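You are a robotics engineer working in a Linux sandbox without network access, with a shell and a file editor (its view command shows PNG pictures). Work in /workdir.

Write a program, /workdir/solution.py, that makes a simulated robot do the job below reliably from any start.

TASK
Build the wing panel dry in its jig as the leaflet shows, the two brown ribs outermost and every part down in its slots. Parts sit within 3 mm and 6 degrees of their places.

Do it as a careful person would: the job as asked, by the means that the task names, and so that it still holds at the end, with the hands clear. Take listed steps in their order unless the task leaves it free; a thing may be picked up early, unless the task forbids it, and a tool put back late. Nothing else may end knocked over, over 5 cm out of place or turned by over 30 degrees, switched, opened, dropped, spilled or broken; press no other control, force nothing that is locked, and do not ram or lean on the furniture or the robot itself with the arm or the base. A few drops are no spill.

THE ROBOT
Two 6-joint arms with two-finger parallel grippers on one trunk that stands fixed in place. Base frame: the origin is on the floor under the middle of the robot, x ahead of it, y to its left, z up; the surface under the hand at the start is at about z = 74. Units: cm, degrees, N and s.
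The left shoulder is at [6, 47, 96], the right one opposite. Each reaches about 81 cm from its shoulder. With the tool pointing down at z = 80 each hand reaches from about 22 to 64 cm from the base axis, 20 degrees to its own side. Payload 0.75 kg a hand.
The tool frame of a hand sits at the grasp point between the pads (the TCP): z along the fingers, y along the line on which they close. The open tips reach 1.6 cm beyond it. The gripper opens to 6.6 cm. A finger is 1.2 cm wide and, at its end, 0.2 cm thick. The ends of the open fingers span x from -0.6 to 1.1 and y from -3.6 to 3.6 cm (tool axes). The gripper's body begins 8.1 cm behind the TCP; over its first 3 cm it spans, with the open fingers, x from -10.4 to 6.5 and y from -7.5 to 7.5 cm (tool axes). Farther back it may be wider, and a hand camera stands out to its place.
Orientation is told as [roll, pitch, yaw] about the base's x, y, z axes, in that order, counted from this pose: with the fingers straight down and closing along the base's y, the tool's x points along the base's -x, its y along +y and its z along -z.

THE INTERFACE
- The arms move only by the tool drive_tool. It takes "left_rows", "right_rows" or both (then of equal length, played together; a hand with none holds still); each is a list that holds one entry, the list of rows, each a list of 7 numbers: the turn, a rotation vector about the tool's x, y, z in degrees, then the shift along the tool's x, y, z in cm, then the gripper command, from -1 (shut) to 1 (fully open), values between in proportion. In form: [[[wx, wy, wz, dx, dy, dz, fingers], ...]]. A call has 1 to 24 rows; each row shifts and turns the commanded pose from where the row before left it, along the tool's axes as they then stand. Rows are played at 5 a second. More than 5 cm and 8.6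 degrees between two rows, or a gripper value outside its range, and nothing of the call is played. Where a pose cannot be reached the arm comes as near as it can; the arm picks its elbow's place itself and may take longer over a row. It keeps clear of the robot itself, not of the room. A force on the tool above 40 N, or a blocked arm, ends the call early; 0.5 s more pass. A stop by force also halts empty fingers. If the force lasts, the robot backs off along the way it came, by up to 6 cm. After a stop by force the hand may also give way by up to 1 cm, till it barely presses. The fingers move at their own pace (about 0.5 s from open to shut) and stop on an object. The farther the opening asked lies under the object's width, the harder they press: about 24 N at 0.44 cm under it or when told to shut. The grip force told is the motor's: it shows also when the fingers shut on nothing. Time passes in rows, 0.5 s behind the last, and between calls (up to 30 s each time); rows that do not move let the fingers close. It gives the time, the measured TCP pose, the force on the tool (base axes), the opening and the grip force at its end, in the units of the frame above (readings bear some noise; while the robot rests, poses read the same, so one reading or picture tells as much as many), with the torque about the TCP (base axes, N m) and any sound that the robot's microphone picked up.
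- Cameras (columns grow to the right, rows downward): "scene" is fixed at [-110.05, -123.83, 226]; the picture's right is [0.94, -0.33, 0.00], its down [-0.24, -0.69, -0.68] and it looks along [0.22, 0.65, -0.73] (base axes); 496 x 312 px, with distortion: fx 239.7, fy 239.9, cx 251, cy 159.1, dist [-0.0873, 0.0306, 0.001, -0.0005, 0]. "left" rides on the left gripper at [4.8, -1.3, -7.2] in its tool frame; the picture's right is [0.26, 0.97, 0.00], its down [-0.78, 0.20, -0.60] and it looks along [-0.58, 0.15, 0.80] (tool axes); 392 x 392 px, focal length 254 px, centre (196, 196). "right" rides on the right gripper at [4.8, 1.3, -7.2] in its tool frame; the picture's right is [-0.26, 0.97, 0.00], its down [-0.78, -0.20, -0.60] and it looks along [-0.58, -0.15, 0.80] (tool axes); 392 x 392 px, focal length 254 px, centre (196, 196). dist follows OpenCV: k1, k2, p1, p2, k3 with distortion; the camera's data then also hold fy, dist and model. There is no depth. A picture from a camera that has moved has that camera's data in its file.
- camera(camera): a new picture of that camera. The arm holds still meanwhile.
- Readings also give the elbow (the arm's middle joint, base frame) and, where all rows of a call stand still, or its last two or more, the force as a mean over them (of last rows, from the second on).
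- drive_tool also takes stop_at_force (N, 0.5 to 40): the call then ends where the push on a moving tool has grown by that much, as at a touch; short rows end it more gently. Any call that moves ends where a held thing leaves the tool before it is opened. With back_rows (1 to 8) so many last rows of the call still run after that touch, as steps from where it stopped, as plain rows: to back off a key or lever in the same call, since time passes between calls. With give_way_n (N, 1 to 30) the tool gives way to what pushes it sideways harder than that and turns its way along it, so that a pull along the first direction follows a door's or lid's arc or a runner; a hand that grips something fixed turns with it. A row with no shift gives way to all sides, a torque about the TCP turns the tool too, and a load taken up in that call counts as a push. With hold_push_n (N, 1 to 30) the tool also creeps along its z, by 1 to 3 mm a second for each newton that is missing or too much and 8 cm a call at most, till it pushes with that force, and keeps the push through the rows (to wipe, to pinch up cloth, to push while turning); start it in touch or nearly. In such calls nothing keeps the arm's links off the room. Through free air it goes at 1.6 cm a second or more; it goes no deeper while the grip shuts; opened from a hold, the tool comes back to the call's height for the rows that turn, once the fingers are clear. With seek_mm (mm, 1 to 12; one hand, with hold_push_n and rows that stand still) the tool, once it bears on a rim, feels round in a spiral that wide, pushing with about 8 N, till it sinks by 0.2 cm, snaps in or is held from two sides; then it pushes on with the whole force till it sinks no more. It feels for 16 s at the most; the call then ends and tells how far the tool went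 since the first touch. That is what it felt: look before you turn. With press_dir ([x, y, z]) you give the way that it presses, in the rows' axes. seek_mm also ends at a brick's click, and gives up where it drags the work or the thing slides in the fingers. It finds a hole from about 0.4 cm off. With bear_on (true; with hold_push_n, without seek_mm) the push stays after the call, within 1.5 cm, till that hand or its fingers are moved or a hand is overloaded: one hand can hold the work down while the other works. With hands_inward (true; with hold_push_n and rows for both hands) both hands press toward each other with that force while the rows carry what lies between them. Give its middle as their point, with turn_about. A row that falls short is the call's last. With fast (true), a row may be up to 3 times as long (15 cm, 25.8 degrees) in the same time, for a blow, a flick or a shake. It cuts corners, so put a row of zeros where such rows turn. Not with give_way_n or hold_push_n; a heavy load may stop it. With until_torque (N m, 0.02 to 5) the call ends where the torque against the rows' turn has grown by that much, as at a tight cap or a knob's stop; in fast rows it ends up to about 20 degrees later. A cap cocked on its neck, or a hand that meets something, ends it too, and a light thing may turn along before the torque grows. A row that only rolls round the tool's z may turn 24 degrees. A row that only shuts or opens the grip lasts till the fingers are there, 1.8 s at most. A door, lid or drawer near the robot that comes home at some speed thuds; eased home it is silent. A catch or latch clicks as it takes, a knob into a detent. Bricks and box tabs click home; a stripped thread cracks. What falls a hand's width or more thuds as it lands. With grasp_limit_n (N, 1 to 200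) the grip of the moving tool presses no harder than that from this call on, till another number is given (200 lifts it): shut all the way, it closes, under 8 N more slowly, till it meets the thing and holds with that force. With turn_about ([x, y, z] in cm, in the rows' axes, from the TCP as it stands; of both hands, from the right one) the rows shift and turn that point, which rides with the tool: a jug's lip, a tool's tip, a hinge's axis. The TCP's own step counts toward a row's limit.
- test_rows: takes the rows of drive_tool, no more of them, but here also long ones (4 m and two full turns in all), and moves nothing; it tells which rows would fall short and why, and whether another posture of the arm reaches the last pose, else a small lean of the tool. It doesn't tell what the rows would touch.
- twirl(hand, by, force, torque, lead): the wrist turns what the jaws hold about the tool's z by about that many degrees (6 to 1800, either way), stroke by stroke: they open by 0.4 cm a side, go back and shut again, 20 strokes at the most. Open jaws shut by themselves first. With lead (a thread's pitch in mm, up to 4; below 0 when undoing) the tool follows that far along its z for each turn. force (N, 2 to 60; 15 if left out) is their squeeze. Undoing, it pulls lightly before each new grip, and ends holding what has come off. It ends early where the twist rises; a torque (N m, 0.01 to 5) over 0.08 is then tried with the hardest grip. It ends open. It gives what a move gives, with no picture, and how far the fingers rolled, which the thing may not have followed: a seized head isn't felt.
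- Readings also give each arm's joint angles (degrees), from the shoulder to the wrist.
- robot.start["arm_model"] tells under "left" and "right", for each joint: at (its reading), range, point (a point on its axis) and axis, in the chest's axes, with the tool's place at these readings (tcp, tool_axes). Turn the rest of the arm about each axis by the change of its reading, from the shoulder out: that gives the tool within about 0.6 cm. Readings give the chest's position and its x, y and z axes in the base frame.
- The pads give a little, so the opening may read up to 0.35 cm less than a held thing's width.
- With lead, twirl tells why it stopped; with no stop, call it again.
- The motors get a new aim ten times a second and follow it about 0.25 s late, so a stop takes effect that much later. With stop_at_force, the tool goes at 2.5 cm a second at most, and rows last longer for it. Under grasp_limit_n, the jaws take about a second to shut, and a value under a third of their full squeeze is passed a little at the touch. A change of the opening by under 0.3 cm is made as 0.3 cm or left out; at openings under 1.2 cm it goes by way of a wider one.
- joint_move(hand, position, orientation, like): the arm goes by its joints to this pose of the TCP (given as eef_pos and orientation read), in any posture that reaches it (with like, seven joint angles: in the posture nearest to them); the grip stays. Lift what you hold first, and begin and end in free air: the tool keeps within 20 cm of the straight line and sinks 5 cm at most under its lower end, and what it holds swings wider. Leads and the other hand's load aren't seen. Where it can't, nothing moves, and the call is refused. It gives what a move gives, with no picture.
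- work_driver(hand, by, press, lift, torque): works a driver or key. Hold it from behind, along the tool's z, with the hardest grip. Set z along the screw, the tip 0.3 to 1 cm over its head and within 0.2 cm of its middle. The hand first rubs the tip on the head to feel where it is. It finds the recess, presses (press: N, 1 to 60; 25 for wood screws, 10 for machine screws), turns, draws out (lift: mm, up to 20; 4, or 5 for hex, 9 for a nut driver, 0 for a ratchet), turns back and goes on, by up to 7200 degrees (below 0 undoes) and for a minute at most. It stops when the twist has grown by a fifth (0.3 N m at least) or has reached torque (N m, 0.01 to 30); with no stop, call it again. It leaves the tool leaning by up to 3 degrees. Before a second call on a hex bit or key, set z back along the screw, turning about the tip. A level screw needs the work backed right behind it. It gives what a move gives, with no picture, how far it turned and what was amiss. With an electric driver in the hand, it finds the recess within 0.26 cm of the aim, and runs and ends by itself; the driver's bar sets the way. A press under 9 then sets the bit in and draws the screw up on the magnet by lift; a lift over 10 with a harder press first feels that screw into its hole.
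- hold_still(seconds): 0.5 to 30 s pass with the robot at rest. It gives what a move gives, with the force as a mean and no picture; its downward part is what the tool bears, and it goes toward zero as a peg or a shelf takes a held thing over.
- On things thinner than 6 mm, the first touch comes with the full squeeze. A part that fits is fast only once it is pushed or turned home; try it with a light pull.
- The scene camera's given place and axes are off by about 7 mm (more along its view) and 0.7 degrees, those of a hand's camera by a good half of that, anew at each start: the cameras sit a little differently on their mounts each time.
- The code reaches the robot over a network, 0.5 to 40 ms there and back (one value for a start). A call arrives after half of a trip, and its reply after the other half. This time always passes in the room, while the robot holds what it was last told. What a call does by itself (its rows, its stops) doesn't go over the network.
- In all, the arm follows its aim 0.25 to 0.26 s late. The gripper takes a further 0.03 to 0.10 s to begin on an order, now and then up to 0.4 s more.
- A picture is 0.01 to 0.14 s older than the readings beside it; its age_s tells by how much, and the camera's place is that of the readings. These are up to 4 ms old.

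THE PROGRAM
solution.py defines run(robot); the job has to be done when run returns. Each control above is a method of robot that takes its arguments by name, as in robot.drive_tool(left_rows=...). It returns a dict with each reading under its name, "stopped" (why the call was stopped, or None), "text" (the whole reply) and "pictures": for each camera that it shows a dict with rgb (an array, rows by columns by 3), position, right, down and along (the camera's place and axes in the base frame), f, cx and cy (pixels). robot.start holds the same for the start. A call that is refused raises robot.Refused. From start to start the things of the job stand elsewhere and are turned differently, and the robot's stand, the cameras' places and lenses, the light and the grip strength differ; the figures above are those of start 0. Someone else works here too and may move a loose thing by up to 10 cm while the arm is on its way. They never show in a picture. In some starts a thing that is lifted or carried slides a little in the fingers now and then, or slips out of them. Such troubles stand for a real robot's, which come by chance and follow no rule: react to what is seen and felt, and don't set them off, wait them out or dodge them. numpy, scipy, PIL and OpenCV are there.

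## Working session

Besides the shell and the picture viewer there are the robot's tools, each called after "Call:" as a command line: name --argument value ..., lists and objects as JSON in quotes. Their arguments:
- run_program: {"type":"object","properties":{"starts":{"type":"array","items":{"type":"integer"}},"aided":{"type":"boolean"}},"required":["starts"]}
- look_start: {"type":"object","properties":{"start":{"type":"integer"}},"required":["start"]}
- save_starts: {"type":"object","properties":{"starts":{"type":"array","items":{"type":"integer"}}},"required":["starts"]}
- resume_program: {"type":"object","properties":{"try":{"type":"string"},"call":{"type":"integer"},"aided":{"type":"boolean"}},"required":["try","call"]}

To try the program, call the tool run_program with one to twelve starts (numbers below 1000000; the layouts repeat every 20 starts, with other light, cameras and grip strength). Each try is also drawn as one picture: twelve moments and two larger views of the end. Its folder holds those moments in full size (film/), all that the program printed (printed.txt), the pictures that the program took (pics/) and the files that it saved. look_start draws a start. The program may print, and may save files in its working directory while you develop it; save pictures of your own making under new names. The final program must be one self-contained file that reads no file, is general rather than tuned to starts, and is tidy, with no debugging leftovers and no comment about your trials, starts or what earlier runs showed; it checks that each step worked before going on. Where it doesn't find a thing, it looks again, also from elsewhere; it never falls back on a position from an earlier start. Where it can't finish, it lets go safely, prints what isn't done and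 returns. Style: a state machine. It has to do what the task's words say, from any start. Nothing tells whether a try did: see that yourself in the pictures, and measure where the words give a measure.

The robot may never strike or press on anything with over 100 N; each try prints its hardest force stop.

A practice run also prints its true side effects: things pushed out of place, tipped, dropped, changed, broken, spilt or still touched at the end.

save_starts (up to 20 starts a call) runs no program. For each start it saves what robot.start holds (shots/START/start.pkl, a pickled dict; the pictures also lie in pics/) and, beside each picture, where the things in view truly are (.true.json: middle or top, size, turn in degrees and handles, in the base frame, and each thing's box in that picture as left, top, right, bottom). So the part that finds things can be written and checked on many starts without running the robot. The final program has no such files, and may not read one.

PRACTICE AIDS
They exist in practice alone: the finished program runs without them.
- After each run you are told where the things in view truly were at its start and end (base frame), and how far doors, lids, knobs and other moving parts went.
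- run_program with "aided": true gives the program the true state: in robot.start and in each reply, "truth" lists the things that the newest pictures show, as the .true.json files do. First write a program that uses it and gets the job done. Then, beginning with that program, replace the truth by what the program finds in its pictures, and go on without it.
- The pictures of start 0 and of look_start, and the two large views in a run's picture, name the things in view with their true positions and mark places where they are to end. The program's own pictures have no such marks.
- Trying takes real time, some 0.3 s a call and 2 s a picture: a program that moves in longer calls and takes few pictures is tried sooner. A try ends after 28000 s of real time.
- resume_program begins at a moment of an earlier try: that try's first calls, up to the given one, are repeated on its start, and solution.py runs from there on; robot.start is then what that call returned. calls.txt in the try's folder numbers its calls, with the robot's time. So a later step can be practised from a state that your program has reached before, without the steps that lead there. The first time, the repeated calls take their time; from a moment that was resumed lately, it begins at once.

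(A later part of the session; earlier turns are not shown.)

```bash
cd /workdir; cat src/30_vision.py
```

```text
# ---------------------------------------------------------------- vision

SIZE, FOCAL, MIDDLE, NEAR = 392, 254.4, 195.5, 0.8
RAY = ((np.arange(SIZE) - MIDDLE) / FOCAL).astype(np.float32)
TONE_AXES = np.array([[1 / 3, 1 / 3, 1 / 3], [1.2, 0, -1.2], [-1, 2, -1]], np.float32).T
SHAPE_ERROR, SHARP_FROM = 0.04, 4.0
Fit = namedtuple("Fit", "pose score count covariance")


def project(points):
    return points[..., :2] / np.maximum(points[..., 2:], 1e-3) * FOCAL + MIDDLE


def tone(colours):
    """Brightness and two hues on a log scale, so that steps do not depend on the exposure."""
    return np.log(np.maximum(colours, 0) + 10) @ TONE_AXES


def shade(upness):
    return 0.47 + 0.53 * np.clip(upness, -0.3, 1)


def sample(image, pixels):
    grid = pixels.reshape(len(pixels), -1, 2).astype(np.float32)
    values = cv2.remap(image, grid, None, cv2.INTER_LINEAR, borderMode=cv2.BORDER_REPLICATE)
    return values.reshape(pixels.shape[:-1] + image.shape[2:])


def clip_near(corners):
    kept = []
    for a, b in zip(corners, np.roll(corners, -1, 0)):
        if a[2] >= NEAR:
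            kept.append(a)
        if (a[2] >= NEAR) != (b[2] >= NEAR):
            kept.append(a + (b - a) * (NEAR - a[2]) / (b[2] - a[2]))
    return np.array(kept)


def finger_mask(mount, opening, margin):
    """The pixels that the hand's own fingers may cover."""
    mask = np.zeros((SIZE, SIZE), np.uint8)
    for points in np.split(both_fingers(FINGER_POINTS, opening), 2):
        points = apply(inverse(mount), points[points[:, 2] > -5.6])
        hull = cv2.convexHull(np.round(project(points[points[:, 2] > NEAR])).astype(np.int32))
        cv2.fillPoly(mask, [hull], 1)
        cv2.polylines(mask, [hull], True, 1, 2 * margin + 1)
    return mask > 0


class Picture:
    def __init__(self, rgb, hand, joints, opening, calibration):
        self.rgb, self.intruders, self.correction = np.asarray(rgb, np.float32), [], np.eye(4)
        self.hand, self.joints, self.opening, self.calibration = hand, joints, opening, calibration

    @property
    def camera(self):
        return self.calibration.camera(self.hand, self.joints) @ self.correction

    def hidden(self):
        margin = 5 if self.calibration.count(self.hand) > 3 else 16
        return finger_mask(self.calibration.mount(self.hand), self.opening, margin)


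class Drawing:
    """What a picture would show of some shapes."""

    def __init__(self, picture, items=()):
        self.picture, self.hidden = picture, picture.hidden()
        self.camera = picture.camera
        self.nearness = np.zeros((SIZE, SIZE), np.float32)
        self.face = np.zeros((SIZE, SIZE), np.int32)
        self.planes, self.colours, self.upness = [np.zeros(3)], [np.full(3, 110, np.float32)], [0.0]
        for shape, pose in items:
            self.draw(shape, pose)

    def with_shape(self, shape, pose):
        other = object.__new__(Drawing)
        other.picture, other.hidden, other.camera = self.picture, self.hidden, self.camera
        other.nearness, other.face = self.nearness.copy(), self.face.copy()
        other.planes, other.colours, other.upness = self.planes[:], self.colours[:], self.upness[:]
        other.draw(shape, pose)
        return other

    def draw(self, shape, pose):
        local = inverse(self.camera) @ pose
        vertices = apply(local, shape.vertices)
        normals = shape.normals @ local[:3, :3].T
        offsets = (normals * vertices[shape.anchors]).sum(1)
        upness = shape.normals @ pose[2, :3]
        colours = shape.colours * shade(upness)[:, None].astype(np.float32)
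        for k in np.flatnonzero(offsets < -1e-6):
            corners = vertices[shape.faces[k]]
            if corners[:, 2].min() < NEAR:
                corners = clip_near(corners)
                if len(corners) < 3:
                    continue
            pixels = project(corners)
            x0, y0 = np.maximum(np.floor(pixels.min(0)), 0).astype(int)
            x1, y1 = np.minimum(np.ceil(pixels.max(0)) + 1, SIZE).astype(int)
            if x1 <= x0 or y1 <= y0:
                continue
            cover = np.zeros((y1 - y0, x1 - x0), np.uint8)
            cv2.fillPoly(cover, [np.round((pixels - (x0, y0)) * 16).astype(np.int32)], 1, 8, 4)
            plane = (normals[k] / offsets[k]).astype(np.float32)
            nearness = np.minimum(plane[0] * RAY[x0:x1] + (plane[1] * RAY[y0:y1] + plane[2])[:, None],
                                  np.float32(1 / corners[:, 2].min()))
            window = np.s_[y0:y1, x0:x1]
            front = (cover > 0) & (nearness > self.nearness[window])
            self.nearness[window][front] = nearness[front]
            self.face[window][front] = len(self.planes)
            self.planes.append(plane)
            self.colours.append(colours[k])
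            self.upness.append(upness[k])

    def image(self):
        return np.array(self.colours)[self.face]

    def visible_edges(self, shape, pose, step=3.5):
        """Points on the shape's edges, if it were added: place, edge, normal, the step in tone
        across them, and by how much shadows and sheen may lower or raise that step."""
        points, edges, normals = edge_points(shape, inverse(self.camera) @ pose, step)
        if not len(points):
            return points, edges, normals, np.zeros((0, 3)), np.zeros((0, 2))
        drawing, pixels = self.with_shape(shape, pose), project(points)
        sides = pixels[:, None] + np.array([-1, 1])[:, None] * normals[:, None] * 1.2
        x, y = np.moveaxis(np.clip(np.round(sides).astype(int), 0, SIZE - 1), -1, 0)
        faces = drawing.face[y, x]
        own = faces >= len(self.planes)
        behind = ((np.array(drawing.planes)[faces] * points[:, None]).sum(2) - 1) * points[:, 2:]
        tones = tone(sample(cv2.GaussianBlur(drawing.image(), (0, 0), 0.7),
                            pixels[:, None] + np.array([-1.5, 1.5])[:, None] * normals[:, None]))
        steps = tones[:, 1] - tones[:, 0]
        keep = (own.any(1) & (behind < 0.06).any(1) & ~self.hidden[y, x].any(1)
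                & (np.abs(pixels - MIDDLE) < MIDDLE - 4).all(1) & (norm(steps) > 0.12)
                & (norm(points) > SHARP_FROM))
        sideways = 1 - np.clip(np.array(drawing.upness)[faces], 0, 1)
        darker, brighter = 0.08 + np.maximum(0.45 * ~own, 0.15 * sideways), 0.08 + 0.4 * sideways
        slack = darker[:, ::-1] + brighter
        return points[keep], edges[keep], normals[keep], steps[keep], slack[keep]


def edge_points(shape, local, step):
    """Points at even pixel steps along the creases and outlines that lie within the picture."""
    vertices = apply(local, shape.vertices)
    facing = (shape.normals @ local[:3, :3].T * vertices[shape.anchors]).sum(1) < 0
    facing = facing[shape.edge_faces].sum(1)
    a, b = vertices[shape.edges[(facing == 1) | (facing == 2) & ~shape.gentle].T]
    first, last, slope = np.zeros(len(a)), np.ones(len(a)), MIDDLE / FOCAL
    for plane in ((0, 0, 1, -NEAR), (1, 0, slope, 0), (-1, 0, slope, 0),
                  (0, 1, slope, 0), (0, -1, slope, 0)):
        at_a, at_b = a @ plane[:3] + plane[3], b @ plane[:3] + plane[3]
        crossing = at_a / np.where(at_a == at_b, 1e-9, at_a - at_b)
        first = np.where(at_a < 0, np.maximum(first, np.where(at_b < 0, 2, crossing)), first)
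        last = np.where(at_b < 0, np.minimum(last, crossing), last)
    a, b = a + first[:, None] * (b - a), a + last[:, None] * (b - a)
    run = project(b) - project(a)
    length = np.where(last > first, norm(run), 0)
    counts = np.where(length > 1.8, np.maximum(1, (length - 1) // step), 0).astype(int)
    edge = np.repeat(np.arange(len(a)), counts)
    share = (np.arange(len(edge)) - (np.cumsum(counts) - counts)[edge] + 0.5) / counts[edge]
    a, b, run = a[edge], b[edge], run[edge] / length[edge, None]
    share = share * a[:, 2] / (share * a[:, 2] + (1 - share) * b[:, 2])
    return a + share[:, None] * (b - a), edge, run[:, ::-1] * [-1, 1]


def find_steps(rgb, pixels, normals, expected, slack, radius):
    """Looks across each edge for its step in tone. Gives, for each pixel of the way, how alike
    the step there is, and the offsets and likenesses of the three best steps."""
    line = pixels[:, None] + np.arange(-radius - 2.5, radius + 3)[:, None] * normals[:, None]
    along = (normals[:, ::-1] * [1, -1])[:, None]
    profile = sum(sample(rgb, line + side * along) for side in (-1.2, 0, 1.2)) / 3
    tones = tone(profile)
    steps = tones[:, 4:-1] - tones[:, 1:-4]
    wanted = np.repeat(expected[:, None], steps.shape[1], 1)
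    wanted[..., 0] += np.clip(steps[..., 0] - wanted[..., 0], -slack[:, :1], slack[:, 1:])
    likeness = 2 * (steps * wanted).sum(2) / ((steps ** 2 + wanted ** 2).sum(2) + 0.012)
    likeness = np.clip(likeness, 0, 1) ** 4
    slope = norm(profile[:, 2:-1] - profile[:, 1:-2] + 0.5 * (profile[:, 3:] - profile[:, :-3]))
    before, here, after = slope[:, :-2], slope[:, 1:-1], slope[:, 2:]
    peak = (here >= before) & (here > after)
    offsets = np.arange(-radius, radius + 1) + peak * 0.5 * (before - after) / np.minimum(
        before - 2 * here + after, -1e-6)
    best = np.argsort(-likeness * peak, 1)[:, :3]
    return (likeness, np.take_along_axis(offsets, best, 1),
            np.take_along_axis(likeness * peak, best, 1))


def measure_edges(shape, pose, backdrops, radius):
    """For all visible edge points: how many share their edge, pixels per cm, pixels per twist
    of the shape, and the steps found."""
    rows = []
    for backdrop in backdrops:
        points, edges, normals, *looks = backdrop.visible_edges(shape, pose)
        if len(points):
            to_shape = inverse(pose) @ backdrop.camera
            gradient = np.c_[normals, -(normals * points[:, :2]).sum(1) / points[:, 2]]
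            gradient = gradient * FOCAL / points[:, 2:] @ to_shape[:3, :3].T
            motion = np.c_[gradient, np.radians(np.cross(apply(to_shape, points), gradient))]
            rows.append((np.bincount(edges)[edges], FOCAL / points[:, 2], motion,
                         *find_steps(backdrop.picture.rgb, project(points), normals, *looks, radius)))
    return [np.concatenate(column) for column in zip(*rows)]


def best_jump(motion, likeness, covariance, radius):
    """The twist, drawn from the covariance, that brings most edges onto their steps."""
    likeness = cv2.dilate(likeness.astype(np.float32), np.ones((1, 3)))
    likeness = cv2.GaussianBlur(likeness, (9, 1), radius / 15)
    chosen = RANDOM.permutation(len(motion))[:400]
    root, best = np.linalg.cholesky(covariance), np.zeros(6)
    for scale in (0.9, 0.45, 0.2, 0.1):
        twists = np.r_[[best], best + scale * RANDOM.standard_normal((2500, 6)) @ root.T]
        moved = np.round(twists @ motion[chosen].T).astype(int)
        found = likeness[chosen, np.clip(moved + radius, 0, 2 * radius)] * (np.abs(moved) < radius)
        best = twists[found.mean(1).argmax()]
    return best


def fit(shape, guess, covariance, backdrops, radius=0):
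    """Moves a shape from the guess onto the edges in the pictures. The covariance, in the
    shape's axes, says how far it may be off; with a radius (pixels) it first searches that far."""
    pose, stiffness = guess, np.linalg.inv(covariance)
    if radius:
        edges = measure_edges(shape, pose, backdrops, radius)
        if edges:
            pose = pose @ from_twist(best_jump(edges[2], edges[3], covariance, radius))
    for reach, sharpness in ((10, 3.0), (5, 1.4), (4, 0.7), (4, 0.6))[radius == 0:]:
        edges = measure_edges(shape, pose, backdrops, reach)
        if not edges or len(edges[0]) < 8:
            return Fit(guess, 0.0, 0, covariance)
        sharing, scale, motion, _, offsets, likeness = edges
        twist, so_far = np.zeros(6), twist_between(guess, pose)
        for width in np.geomspace(max(sharpness, reach / 3), sharpness, 6):
            widths = np.maximum(width, SHAPE_ERROR * scale)[:, None]
            weights = likeness * np.exp(-0.5 * ((offsets - (motion @ twist)[:, None]) / widths) ** 2)
            total = weights.sum(1)
            trust = total / (total + 0.08) / (max(width, 1) ** 2 + sharing * (SHAPE_ERROR * scale) ** 2)
            aim = (weights * offsets).sum(1) / (total + 1e-9)
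            information = motion.T @ (motion * trust[:, None])
            twist = np.linalg.solve(information + stiffness,
                                    motion.T @ (trust * aim) - stiffness @ so_far)
        pose = pose @ from_twist(twist)
    return Fit(pose, weights.max(1).mean(), len(motion), np.linalg.inv(information + stiffness))


def misfit(difference):
    return np.minimum(((difference / np.float32([0.3, 0.13, 0.13])) ** 2).sum(-1), 9) / 9


def true_tones(backdrop):
    """The picture's tones without the camera's cast, and how ill the backdrop explains them."""
    seen = tone(cv2.GaussianBlur(backdrop.picture.rgb, (0, 0), 0.8))
    error = seen - tone(backdrop.image())
    usable = error[~backdrop.hidden & (backdrop.face > 0)][::23]
    if not len(usable):
        return seen, misfit(error)
    trials = usable[RANDOM.integers(len(usable), size=200)]
    support = (1 - misfit(1.5 * (usable[None] - trials[:, None]))).sum(1)
    support *= np.exp(-0.5 * ((trials / [0.35, 0.2, 0.2]) ** 2).sum(1))
    cast = usable[misfit(usable - trials[support.argmax()]) < 0.3].mean(0)
    return seen - cast, misfit(error - cast)


def colour_gains(backdrop, colours, width):
    """For each colour, how much better than the backdrop it explains each pixel.
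    Even areas much wider than width (pixels), and all beyond the table, count for nothing."""
    seen, unexplained = true_tones(backdrop)
    gains = []
    for colour in colours:
        gain = (unexplained - misfit(seen - tone(np.float32(colour)))) * ~backdrop.hidden
        wide = cv2.morphologyEx(cv2.blur(gain, (3, 3)), cv2.MORPH_OPEN, np.ones((width, width)))
        gains.append((gain - np.maximum(wide, 0)) * (backdrop.face > 0))
    return np.array(gains, np.float32)


def in_sight(backdrop, points):
    """The pixels of some points, and whether they lie within the picture and behind no shape."""
    seen = apply(inverse(backdrop.camera), points).astype(np.float32)
    pixels = project(seen)
    return pixels, ((np.abs(pixels - MIDDLE) < MIDDLE).all(-1) & (seen[..., 2] > NEAR)
                    & (sample(backdrop.nearness, pixels) * (seen[..., 2] - 0.6) < 1))


def edge_support(shape, pose, backdrops, stretch=1.0):
    """For points on the edges of a strip: their places along it, the numbers of their edges,
    and how clearly the pictures show them."""
    rows = [(np.zeros(0), np.zeros(0, int), np.zeros(0))]
    for k, backdrop in enumerate(backdrops):
        points, edges, normals, *looks = backdrop.visible_edges(shape, pose * [1, stretch, 1, 1], 1.0)
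        if len(points):
            _, offsets, likeness = find_steps(backdrop.picture.rgb, project(points), normals, *looks, 4)
            rows.append((apply(inverse(pose) @ backdrop.camera, points)[:, 1],
                         edges * len(backdrops) + k,
                         (likeness * np.exp(-0.5 * (offsets / 2) ** 2)).max(1)))
    return map(np.concatenate, zip(*rows))


def face_support(shape, pose, backdrop, along):
    """For places along a strip and beyond its ends: how well the picture there matches the
    strip's own faces next to the nearer end, in pixels for each cm."""
    toward = apply(inverse(pose), backdrop.camera[:3, 3]) * [1, 0, 1]
    shares = np.maximum(shape.areas * (shape.normals @ toward), 0)
    middles = np.array([shape.vertices[face].mean(0) for face in shape.faces]) * [1, 0, 1]
    points = apply(pose, middles[:, None] + along[:, None] * [0, 1, 0])
    pixels, free = in_sight(backdrop, points)
    free &= sample(np.float32(backdrop.hidden), pixels) == 0
    seen, unexplained = (sample(image, pixels) for image in true_tones(backdrop))
    gains = np.zeros(free.shape)
    for k in np.flatnonzero(shares):
        for half in (free[k] & (along < 0), free[k] & (along > 0)):
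            sure = half & (np.abs(np.abs(along) - shape.high[1] + 4) < 4)
            if sure.sum() > 10:
                unlike = misfit(seen[k, half] - np.median(seen[k, sure], 0))
                gains[k, half] = np.minimum(unexplained[k, half], 0.15) - unlike
    scale = np.minimum(FOCAL / norm(points - backdrop.camera[:3, 3]), 15)
    return shares @ (gains * scale) / (shares.sum() + 1e-9)


def find_ends(shape, match, backdrops, reach=10.0, step=0.1):
    """Moves the match of a strip along its length, to where its sides and faces stop and its
    ends show."""
    half, slides = shape.high[1], np.arange(-reach, reach, step)
    along, edges, support = edge_support(shape, match.pose, backdrops, 1 + reach / half)
    within = np.abs(along) < half
    usual = (np.bincount(edges, support * within) / (np.bincount(edges, within) + 1))[edges]
    places = np.arange(-half - reach, half + reach, step) + step / 2
    faces = sum(face_support(shape, match.pose, backdrop, places) for backdrop in backdrops)
    lengthwise = (0.6 * (np.abs(along - slides[:, None]) < half) @ (usual * (support - usual / 2))
                  + 2.5 * step * (np.abs(places - slides[:, None]) < half) @ faces
                  - 0.5 * np.abs(slides) - 0.5 * (np.abs(slides) > 0.25))

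    def worth(k):
        along, _, support = edge_support(shape, match.pose @ shift(y=slides[k]), backdrops)
        return lengthwise[k] + (support - 0.3)[np.abs(along) > half - 0.005].sum()

    slide = slides[max(np.argsort(-lengthwise)[:25], key=worth)]
    doubt = match.covariance + spread(0, 0.2, 0, 0, 0, 0)
    return fit(shape, match.pose @ shift(y=slide), doubt, backdrops)


def surface_spots(shape, lying, count=120):
    """Points spread over the faces that show from above, with their normals and colours."""
    normals = shape.normals @ lying[:3, :3].T
    levels = np.round(np.clip(normals[:, 2], 0, 1) * 2) / 2
    colours = shape.colours * shade(levels)[:, None]
    paint = np.unique(colours, axis=0, return_inverse=True)[1]
    areas = shape.areas * (normals[:, 2] > -0.3)
    chance = areas * (1 + 2 * levels) / (np.bincount(paint, areas)[paint] + 1) ** 0.5
    drawn = np.searchsorted(np.cumsum(chance) / chance.sum(), (np.arange(count) + 0.5) / count)
    spots = [(point, face) for face, number in zip(*np.unique(drawn, return_counts=True))
             for point in shape.scatter(face, number)]
    faces = [face for _, face in spots]
    return apply(lying, [point for point, _ in spots]), normals[faces], list(map(tuple, colours[faces]))


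class GainMaps:
    """How well the pictures bear out a colour at each cell of the level planes over an area."""

    CELL, LEVEL, SIDES = 0.33, 0.4, 8

    def __init__(self, backdrops, palette, width, area, reach):
        self.backdrops, self.palette, self.corner = backdrops, palette, np.array(area[0], float)
        self.cells = np.ceil((area[1] - self.corner) / self.CELL).astype(int)
        self.border = int(reach / self.CELL) + 2
        widths = [min(width * FOCAL / (backdrop.camera[2, 3] - TABLE_Z), 301) for backdrop in backdrops]
        self.gains = [colour_gains(backdrop, palette, int(pixels))
                      for backdrop, pixels in zip(backdrops, widths)]
        self.planes, self.maps = {}, {}

    def plane(self, level):
        """For each picture: where it shows the cells of that level, and the directions toward it."""
        if level not in self.planes:
            x, y = np.meshgrid(*(start + self.CELL * np.arange(-self.border, count + self.border)
                                 for start, count in zip(self.corner, self.cells)), indexing="ij")
            points = np.stack([x, y, np.full_like(x, TABLE_Z + level * self.LEVEL)], -1)
            views, cover = [], 0.7
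            for backdrop in self.backdrops:
                pixels, free = in_sight(backdrop, points)
                toward = backdrop.camera[:3, 3] - points
                toward *= (free / norm(toward))[..., None]
                cover += toward[..., 2] * sample(np.float32(~backdrop.hidden), pixels)
                views.append((pixels, toward))
            self.planes[level] = [(pixels, np.float32(toward / cover[..., None]))
                                  for pixels, toward in views]
        return self.planes[level]

    def of(self, colour, level, side):
        """The map for a face that looks toward one of the sides, or up if the side is -1."""
        key = colour, level, side
        if key not in self.maps:
            facing = np.float32([0, 0, 1] if side < 0 else turn("z", 360 * side / self.SIDES)[:3, 0])
            self.maps[key] = sum(sample(gains[colour], pixels) * np.maximum(toward @ facing, 0)
                                 for gains, (pixels, toward) in zip(self.gains, self.plane(level)))
        return self.maps[key]

    def peaks(self, points, normals, paint, count):
        """The best scores, and their places in the area, for coloured points that move as one."""
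        steps = np.round(points / [self.CELL, self.CELL, self.LEVEL]).astype(int)
        sides = np.round(np.arctan2(normals[:, 1], normals[:, 0]) * self.SIDES / 2 / np.pi) % self.SIDES
        total, (rows, columns) = np.zeros(self.cells, np.float32), self.cells.tolist()
        steps, sides = steps + [self.border, self.border, 0], np.where(normals[:, 2] < 0.5, sides, -1)
        for (i, j, level), side, colour in zip(steps.tolist(), sides.tolist(), paint):
            total += self.of(colour, level, side)[i:i + rows, j:j + columns]
        cells = np.argwhere((total >= cv2.dilate(total, np.ones((7, 7)))) & (total > 0))
        scores = total[tuple(cells.T)]
        return [(scores[k], self.corner + self.CELL * cells[k]) for k in np.argsort(-scores)[:count]]


def distinct(shape, candidates, count):
    """The best of some scored poses, with at most two of them in the same place."""
    kept, corners = [], [shape.low, shape.high]
    for score, pose in sorted(candidates, key=lambda candidate: -candidate[0]):
        apart = [norm(apply(pose, corners) - apply(other, corners)).max() for _, other in kept]
        if min(apart, default=9) > 1.6 and sum(distance < 4 for distance in apart) < 2:
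            kept.append((score, pose))
        if len(kept) == count:
            break
    return kept


def search(shape, lyings, backdrops, heights, area, count, width=9.0):
    """The likeliest poses of a shape by its colours, out of all places in the area (two corners)
    and all headings. It lies in one of the lyings (frames), at one of the heights over the table."""
    spots = [surface_spots(shape, lying) for lying in lyings]
    palette = sorted({colour for _, _, colours in spots for colour in colours})
    reach = max(norm(points[:, :2]).max() for points, _, _ in spots)
    maps = GainMaps(backdrops, palette, width, area, reach)
    each, found = count if len(lyings) == 1 else 3, []
    for lying, (points, normals, colours) in zip(lyings, spots):
        paint, candidates = [palette.index(colour) for colour in colours], []
        for turned in turn("z", np.linspace(0, 360, 2 * int(reach * 4.5), endpoint=False)):
            for height in heights:
                peaks = maps.peaks(apply(turned, points) + [0, 0, height], apply(turned, normals),
                                   paint, each)
                candidates += [(score, shift(*place, TABLE_Z + height) @ turned @ lying)
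                               for score, place in peaks]
        found += distinct(shape, candidates, each)
    return [pose for _, pose in sorted(found, key=lambda candidate: -candidate[0])[:count]]
```

```bash
cd /workdir; cat tmp/t9.py; echo ------; cat tmp/t5.py; echo ------; cat tmp/x126.py; echo -----; cat dev/t_roll.py; echo ----; cat dev/drop.py; echo ----; cat dev/watch.py; ls runs | tail -12
```

```text
exec(open('/workdir/dev/offline.py').read())
if not glob.glob('/workdir/tmp/d149.pkl'):
    S,b,P,i=load_pics(29,149)
    J=b.calibration.jig(); print([(p.n,p.hand) for p in P[i:i+13]])
    b.review(P[i:i+10],b.area()); print([(t.kind,t.middle) for t in b.things if t.kind in SLOTS], {k:b.missing(k) for k in KIT if b.missing(k)})
    b.things=[t for t in b.things if t.kind in SLOTS or t.kind=='trailing edge']
    for st in STEPS[:-2]:
        for s in st.seats: t=Thing(st.kind,J@s); t.seat=s; b.things.append(t)
    pickle.dump((S,b,[p for p in P if 690<p.n<800]),open('/workdir/tmp/d149.pkl','wb'))
S,b,P=pickle.load(open('/workdir/tmp/d149.pkl','rb')); T=pickle.load(open('/workdir/tmp/le149.pkl','rb'))
b.fallen.add('leading edge'); b.measure_leaflet(); print(b.leaflet_x); sh=SHAPES['leading edge']
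for lo,hi,area in ((697,701,np.clip(np.array([55,-16])+[[-13],[13]],*b.area())),(704,715,np.clip(np.array([55,-16])+[[-21],[21]],*b.area())),(720,739,b.area()),(744,763,b.area())):
    Q=[p for p in P if lo<=p.n<=hi]; bk=b.backdrops(Q); t0=time.time()
    r=b.match('leading edge',bk,area); tr=best_fit(sh,[T],spread(.1,.1,.1,.3,1,.3),bk,0)
    print(lo,'true',round(tr.score,2),tr.count,'found',round(r.score,2),r.count,r.count and twist_between(T,r.pose),round(time.time()-t0))
B=Builder(FakeRobot(S))
for a in B.arms.values(): a.calibration=b.calibration
t=Thing('leading edge',T); b.things.append(t)
pl=Plan(t,STEPS[-2].seats,list(B.arms.values()),b,0); print('cost',pl.cost,pl.grip.arm.hand,(pl.grip.frame@FINGERTIP)[:3,3])
------
exec(open('/workdir/dev/offline.py').read())
S,b,P=pickle.load(open('/workdir/tmp/c126.pkl','rb'))
c=b.calibration
pickle.dump(dict(values=c.values,sightings=c.sightings,expected=c.expected,covariance=c.covariance,bare=b.bare,things=[(t.kind,t.pose,t.seat) for t in b.things]),open('/workdir/tmp/s126.pkl','wb'))
print([(t.kind) for t in b.things])
------


def meddle(b, rec):
    E = _pickle.load(open('/workdir/tmp/s126.pkl', 'rb')); cal = b.calibration
    cal.values, cal.sightings, cal.expected, cal.covariance = E['values'], E['sightings'], E['expected'], E['covariance']
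    b.bench.bare = E['bare']
    same = lambda seat: None if seat is None else [x for st in STEPS for x in st.seats if np.allclose(x, seat)][0]
    for kind, pose, seat in E['things']:
        t = Thing(kind, pose); t.examined = True; t.seat = same(seat); b.bench.things.append(t)
    plain = b.start
    def start():
        plain()
        b.thing = Thing('trailing edge', cal.jig() @ STEPS[-1].seats[0]); b.plan = True
        return b.lose(True)
    b.start = start
-----
exec(open('/workdir/dev/lib.py').read())
import functools
rd=functools.lru_cache(1)(rd)
def scan(sh,T,bk,rad):
    doubt=carried(spread(.3,.3,.3,1,8,1),adjoint(shift(*sh.centre)))
    G=T@about_middle(sh,(turn('z',[[0],[180]])@turn('y',np.arange(0,360,30))).reshape(-1,4,4))
    return [fit(sh,g,doubt,bk,rad) for g in G]
for start in map(int,sys.argv[1:]):
    run=20 if start<112 else 21
    S=pickle.load(open(f'/workdir/runs/{run:03d}_start{start}/snaps.pkl','rb'))
    for j,s in enumerate(S):
        if s['state']!='examine' or s['things'][s['index']][0] not in('leading edge','trailing edge'): continue
        b,P,th,s=moment(run,start,'examine',s['n']); bk=b.backdrops(P,th)
        R=scan(th.shape,th.pose@about_middle(th.shape,turn('y',12)),bk,0)
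        ang=np.array([norm(twist_between(th.pose,r.pose)[3:]) for r in R]); good=ang<20
        sc=np.array([r.score for r in R]); st=np.array([strength(r) for r in R])
        print(start,th.kind[:5],f'score {sc[good].max():.2f} vs {sc[~good].max():.2f} ({ang[~good][sc[~good].argmax()]:.0f})  strength {st[good].max():.1f} vs {st[~good].max():.1f}')
----


def inject_drops(b, rec, chances, seed=None, most=5):
    rng = np.random.default_rng(seed if seed is not None else int(1e3 * np.abs(rec.start['left_eef_pos']).sum() + 7e2 * np.abs(rec.start['right_eef_pos']).sum()))
    real = rec.r; S = dict(pending=None, done=0)
    plain_pick = Builder.pick
    def pick(s):
        r = plain_pick(s)
        if s.thing.kind not in s.bench.fallen and S['done'] < most and rng.uniform() < chances.get(s.thing.kind, 0): S['pending'] = rng.uniform(0, 0.9); S['done'] += 1
        return r
    pick.__name__ = 'pick'; Builder.pick = pick
    class Proxy:
        def __getattr__(s, name): return getattr(real, name)
        def drive_tool(s, **k):
            h = next(iter(k))[:-5]
            if S['pending'] is None or not b.holds(b.arms[h]): return real.drive_tool(**k)
            rows = k[h + '_rows'][0]; j = int(S['pending'] * len(rows)); S['pending'] = None
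            rows = [list(r) for r in rows[:j + 3]]; wide = float(np.clip(2 * (b.grip.width + 1.2) / 6.6 - 1, -1, 1))
            for r in rows[j:]: r[6] = wide
            real.drive_tool(**{h + '_rows': [rows]})
            r = real.drive_tool(**{h + '_rows': [[[0] * 6 + [wide]] * 3 + [[0] * 6 + [-1]] * 3]})
            r = dict(real.joint_move(hand=h, position=list(r[h + '_eef_pos']), orientation=list(r[h + '_orientation']), like=list(r[h + '_joint angles'])))
            r['stopped'] = f'TEST DROP {b.thing.kind} at {np.round(r[h + "_eef_pos"], 1)}'
            return r
    rec.r = Proxy()
----


def watch(b, rec):
    g = globals(); snaps = []
    def wrap(cls, name, after):
        plain = getattr(cls, name)
        def w(s, *a, **k):
            r = plain(s, *a, **k); after(s, r, *a, **k); return r
        w.__name__ = name; setattr(cls, name, w)
    def attitude(t): return f'{t.middle} up {t.pose[2,:3]} heading {heading(t.pose):.0f}'
    def state(name):
        plain = getattr(Builder, name)
        def w(s, *a):
            t, p = s.thing, s.grip
            print(f'[{rec.n}] {name}' + (f' {t.kind} {p.arm.hand} cost {s.plan.cost:.1f} lean {np.degrees(np.arccos(-p.frame[2,2])):.0f} at {(p.frame@FINGERTIP)[:3,3]} {attitude(t)}' if name == 'approach' else
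                  f' {t.kind} {s.pressure[0].hand} way {s.pressure[2]} z {s.pressure[1][:3,2]}' if name == 'press' else ''))
            snaps.append(dict(n=rec.n, state=name, values=s.calibration.values.copy(), things=[(x.kind, x.pose.copy(), None if x.seat is None else x.seat.copy(), x.examined) for x in s.bench.things],
                              index=s.bench.things.index(t) if t in s.bench.things else None, hand=p and p.arm.hand, grasp=p.frame if s.held else None, width=p and p.width, target=s.target, seat=s.seat,
                              arms={h: (a.trim.copy(), a.command.copy(), a.opening) for h, a in s.arms.items()}, areas=list(s.areas), fallen=set(s.bench.fallen), bare=s.bench.bare.astype(np.float16) if name == 'survey' else None))
            _pickle.dump(snaps, open('snaps.pkl', 'wb'))
            before = set(s.bench.things)
            try: r = plain(s, *a)
            except Interrupted as e: print('   INTERRUPTED', e); raise
            if name == 'pick': print('   width', round(p.arm.width, 2), 'grasp', twist_between(p.frame @ FINGERTIP, s.grip.frame @ FINGERTIP))
            if name in ('aim', 'hold_out'): print('   in hand', twist_between(p.frame @ FINGERTIP, s.grip.frame @ FINGERTIP), 'width', round(p.arm.width, 2))
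            if name in ('inspect', 'scrutinise'): print('  ', 'SEAT' if s.seat is not None else 'rest', s.target[:3, 3], 'OK' if t.seat is not None else '')
            if name == 'examine': print('   examined', t.kind, attitude(t))
            if name == 'survey':
                print('   missing', {k: s.bench.missing(k) for k in KIT if s.bench.missing(k)})
                for x in s.bench.things:
                    if before and x not in before: print('   found', x.kind, attitude(x))
            return r
        w.__name__ = name; setattr(Builder, name, w)
    for name in ('find_jig calibrate survey examine approach pick carry hold_out take_over aim insert release inspect scrutinise recover finish press check give_up set_down').split(): state(name)
    wrap(Builder, 'trouble', lambda s, r, reason, state: print('   TROUBLE', s.troubles, reason))
    def located(s, r, pictures, guesses, *a):
        thing = s.thing
        if r.count: print('   located', thing.kind, round(float(r.score), 2), r.count, twist_between(guesses[0], r.pose), 'max', np.abs(apply(r.pose, thing.shape.vertices) - apply(guesses[0], thing.shape.vertices)).max(0))
    wrap(Builder, 'locate', located)
    for name in ('match_standing', 'match_fallen'):
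        wrap(Bench, name, lambda s, r, kind, *a, name=name: s.fallen and r.count and print('  ', name, kind, round(float(r.score), 2), r.count, apply(r.pose, SHAPES[kind].centre), r.pose[2, :3]))
    def moved(s, r, goals, touching=False):
        if snaps and snaps[-1]['state'] in ('pick', 'insert', 'take_over', 'press'):
            goal = s.calibration.tool(s.hand, goals[-1]); t = twist_between(goal @ FINGERTIP, s.tool @ FINGERTIP)
            print(f'     {rec.n} z {(goal@FINGERTIP)[2,3]:.2f} miss', goal[:3, :3] @ t[:3], goal[:3, :3] @ t[3:])
    wrap(Arm, 'glide', moved)
    if 'meddle' in g: meddle(b, rec)
027_start144
027_start145
027_start146
027_start147
029_start148
029_start149
029_start150
029_start151
029_start152
029_start153
029_start154
029_start155
```

```bash
cd /workdir; sed -n 95,266p src/20_shapes.py
```

```text
        points = points[np.argsort(-norm(points - self.centre))]
        return points[np.unique(np.floor((points - self.centre) / step), axis=0,
                                return_index=True)[1]]

    def scatter(self, face, count):
        """Random points on one face."""
        corners = self.vertices[self.faces[face]]
        normal = self.normals[face]
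        flat = np.delete(np.arange(3), np.abs(normal).argmax())
        contour = corners[:, flat].astype(np.float32)
        points = RANDOM.uniform(corners.min(0), corners.max(0), (4 * count, 3))
        axis = np.abs(normal).argmax()
        points[:, axis] -= (points - corners[0]) @ normal / normal[axis]
        inside = [cv2.pointPolygonTest(contour, tuple(p), False) >= 0 for p in points[:, flat]]
        return points[inside][:count]


def circle(x, z, radius, corners):
    angles = np.arange(corners) * 2 * np.pi / corners
    return np.c_[x + radius * np.cos(angles), z + radius * np.sin(angles)]


def notch(x, half_width, floor, before, after, chamfer):
    """The corners of a chamfered slot in an edge; the chamfer's sign leads into the material."""
    wide = half_width + abs(chamfer)
    return [(x - wide, before), (x - half_width, before + chamfer), (x - half_width, floor),
            (x + half_width, floor), (x + half_width, after + chamfer), (x + wide, after)]


def jig_shape():
    shape = Shape().box((-11.05, 11.05), (-19.5, 19.5), (0, PLATE_Z), "plate")
    shape.patch(-10.43, 0, PLATE_Z, 1.27, 4, "white")
    for x in (MAIN_X, REAR_X):
        shape.box((x - 1.08, x + 1.08), (-18.42, 18.42), (PLATE_Z, RAIL_Z), "rail")
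        for y in STATIONS:
            shape.patch(x, y, RAIL_Z, 2.16, 0.14, "mark")
        for end in (-1, 1):
            shape.loft([[(x + a, end * b, z) for a, b in (
                (c - 1.08, 16.2 + c), (-0.27 - c, 16.2 + c), (-0.27 - c, 17.53 + c),
                (0.27 + c, 17.53 + c), (0.27 + c, 16.2 + c), (1.08 - c, 16.2 + c),
                (1.08 - c, 18.42 - c), (c - 1.08, 18.42 - c))]
                for z, c in ((RAIL_Z, 0), (3.44, 0), (3.69, 0.25))], "block")
    for end in (-1, 1):
        shape.patch(-0.26, end * 7.5, PLATE_Z, 1.16, 3.55, "label")
        cradle, stop = (end * 11.4, end * 13.6), (end * 15.41, end * 16.61)
        for walls, stop_xs, top in (((-10.14, -9.54, -7.68, -7.07), (-9.35, -7.88), 3.36),
                                    ((5.08, 5.69, 9.56, 10.16), (5.89, 9.36), 2.86)):
            shape.box(walls[::3], cradle, (PLATE_Z, RAIL_Z), "block")
            shape.box(walls[:2], cradle, (RAIL_Z, top), "block", 0.2)
            shape.box(walls[2:], cradle, (RAIL_Z, top), "block", 0.2)
            shape.box(stop_xs, stop, (PLATE_Z, top), "block", 0.2)
    return shape


def spar_shape(height, floor, edge_paint, face_paint):
    profile = [(17.5, height), (17.5, 0), (-17.5, 0), (-17.5, height)]
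    for y in STATIONS:
        profile += notch(y, 0.33, floor, height, height, -0.18)
    rings = [[(x, y, z) for y, z in profile] for x in (-0.25, 0.25)]
    return Shape().loft(rings, edge_paint, face_paint)


def rib_shape(edge_paint, face_paint, layers):
    bottom = ([(-6.65, 0)] + notch(-3.0, 0.28, 1.47, 0, 0, 0.15)
              + notch(4.5, 0.28, 0.96, 0, 0, 0.15) + [(6.65, 0)])
    top = ([(-6.65, 2.31)] + notch(-5.09, 0.52, 1.66, 2.69, 2.9, -0.15)
           + [(-2.7, 3.03), (-1.2, 2.94), (0.3, 2.78)]
           + notch(2.47, 0.33, 1.57, 2.43, 2.28, -0.15) + [(4.8, 1.84), (6.65, 1.31)])
    shape = Shape().loft([[(x, y, z) for x, z in bottom + top[::-1]] for y in layers],
                         edge_paint, face_paint, len(layers) > 2)
    for side in (-1, 1):
        hole = circle(0, 0, 1, 10)[::-side] * [0.9, 0.58] + [-0.3, 1.38]
        shape.decal(np.insert(hole, 1, 0.31 * side, 1), edge_paint)
    return shape


def servo_shape():
    return (Shape().box((-3.4, 3.4), (-2.1, 2.1), (0, 0.25), "tray")
            .box((-2.59, 0.59), (-0.6, 0.6), (0.25, 0.5), "blue")
            .box((-2.17, 0.17), (-0.6, 0.6), (0.5, 2.41), "blue")
            .box((-1.92, -0.1), (-0.25, 0.25), (2.72, 2.9), "white"))


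def rib_holder_shape():
    shape = Shape().box((-6.6, 6.6), (-11.76, 11.76), (0, 0.58), "rack")
    for y in 3.5 * np.arange(-3, 4):
        for end in (-1, 1):
            for side in (-1, 1):
                shape.box((end * 4.86, end * 6.24), (y + side * 0.32, y + side * 0.89),
                          (0.58, 1.44), "rack", 0.15)
    return shape


def spar_holder_shape():
    shape = Shape().box((-3.18, 3.18), (-13.48, 13.48), (0, 0.58), "rack")
    for x in (-2, 2):
        for end in (-1, 1):
            for side in (-1, 1):
                shape.box((x + side * 0.28, x + side * 0.88), (end * 11.49, end * 13.48),
                          (0.58, 1.69), "rack", 0.2)
    return shape


def strip_holder_shape():
    shape = Shape().box((-9.8, 9.8), (-1.5, 1.5), (0, 0.4), "rack")
    shape.box((-1.5, 1.5), (-9, 9), (0, 0.4), "rack")
    for ys in ((-11, -9), (9, 11)):
        shape.box((-9.8, 9.8), ys, (0, 1.4), "rack")
        for xs in ((7.25, 7.65), (8.75, 9.15)):
            shape.box(xs, ys, (1.4, 2.0), "rack")
    return shape


def table_shape(leaflet_x):
    """The table top in the jig's axes, without the stretch behind the jig where the leaflet stands."""
    corners = [(-26, -109), (44, -109), (44, -22), (leaflet_x + 1, -22), (leaflet_x + 1, 25), (44, 25),
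               (44, 51), (-26, 51)]
    return Shape().decal([(x, y, -0.01) for x, y in corners], "table").finish()


def finger_shape():
    """The finger on the tool's +y side, with the hand shut."""
    sections = ((1.6, -0.15, 0.87, 0, 0.08), (-3.9, -2.2, 2.15, 0.42, 2.1),
                (-5.2, -2.7, 3.1, 0.52, 2.6), (-7.5, -2.0, 2.3, 0.7, 2.6))
    return Shape().loft([[(x0, y0, z), (x1, y0, z), (x1, y1, z), (x0, y1, z)]
                         for z, x0, x1, y0, y1 in sections], "finger")


def hand_shape():
    """All of the hand behind the fingers: rail, camera, housing and wrist."""
    return (Shape().box((-1.9, 2.1), (-7.6, 7.6), (-10.2, -7.5), "finger")
            .box((4.3, 6.6), (-2.5, 2.5), (-9.3, -7.0), "finger")
            .bar([(-9.6, -9.1), (-11.2, -12.2), (-7.3, -14.3), (-3.5, -13), (-3.5, -11)],
                 5.4, "finger")
            .box((-3.6, 3.6), (-3.6, 3.6), (-23, -10.2), "finger"))


NOSE_PROFILE = [(0.9, 0), (0.9, 2.29), (0.1, 1.89), (-0.5, 1.43), (-0.82, 1.03), (-0.9, 0.71),
                (-0.8, 0.33), (-0.55, 0.08), (-0.1, 0)]
SHAPES = {kind: shape.finish() for kind, shape in {
    "jig": jig_shape(),
    "spar holder": spar_holder_shape(),
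    "rib holder": rib_holder_shape(),
    "strip holder": strip_holder_shape(),
    "main spar": spar_shape(2.9, 1.38, "burnt", "ply"),
    "rear spar": spar_shape(1.8, 0.89, "lime", "green"),
    "end rib": rib_shape("dark_brown", "brown", (-0.3, 0.3)),
    "foam rib": rib_shape("foam", "ply", (-0.3, -0.21, 0.21, 0.3)),
    "servo mount": servo_shape(),
    "carbon tube": Shape().bar(circle(0, 0.5, 0.5, 12), 32.6, "carbon"),
    "stringer": Shape().box((-0.3, 0.3), (-16.3, 16.3), (0, 0.8), "spruce"),
    "leading edge": Shape().bar(NOSE_PROFILE, 30.6, "grey"),
    "trailing edge": Shape().bar([(-1.9, 0), (1.9, 0), (1.9, 0.26), (-1.9, 1.28)], 30.6, "balsa"),
    "finger": finger_shape(),
    "hand": hand_shape(),
}.items()}
FINGER_POINTS = SHAPES["finger"].outline(0.35)
FINGER_POINTS = FINGER_POINTS[(FINGER_POINTS[:, 2] > -2.5) | (np.arange(len(FINGER_POINTS)) % 4 == 0)]
BODY_POINTS = SHAPES["hand"].outline(2.0)


def both_fingers(points, opening):
    points = points + np.multiply.outer(opening, [[0, 0.5, 0]])
    return np.concatenate([points, points * [1, -1, 1]], -2)


def hand_items(tool, opening):
    mirrored = np.diag([1.0, -1, 1, 1])
    return [(SHAPES["hand"], tool), (SHAPES["finger"], tool @ shift(y=opening / 2)),
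            (SHAPES["finger"], tool @ mirrored @ shift(y=opening / 2))]
```

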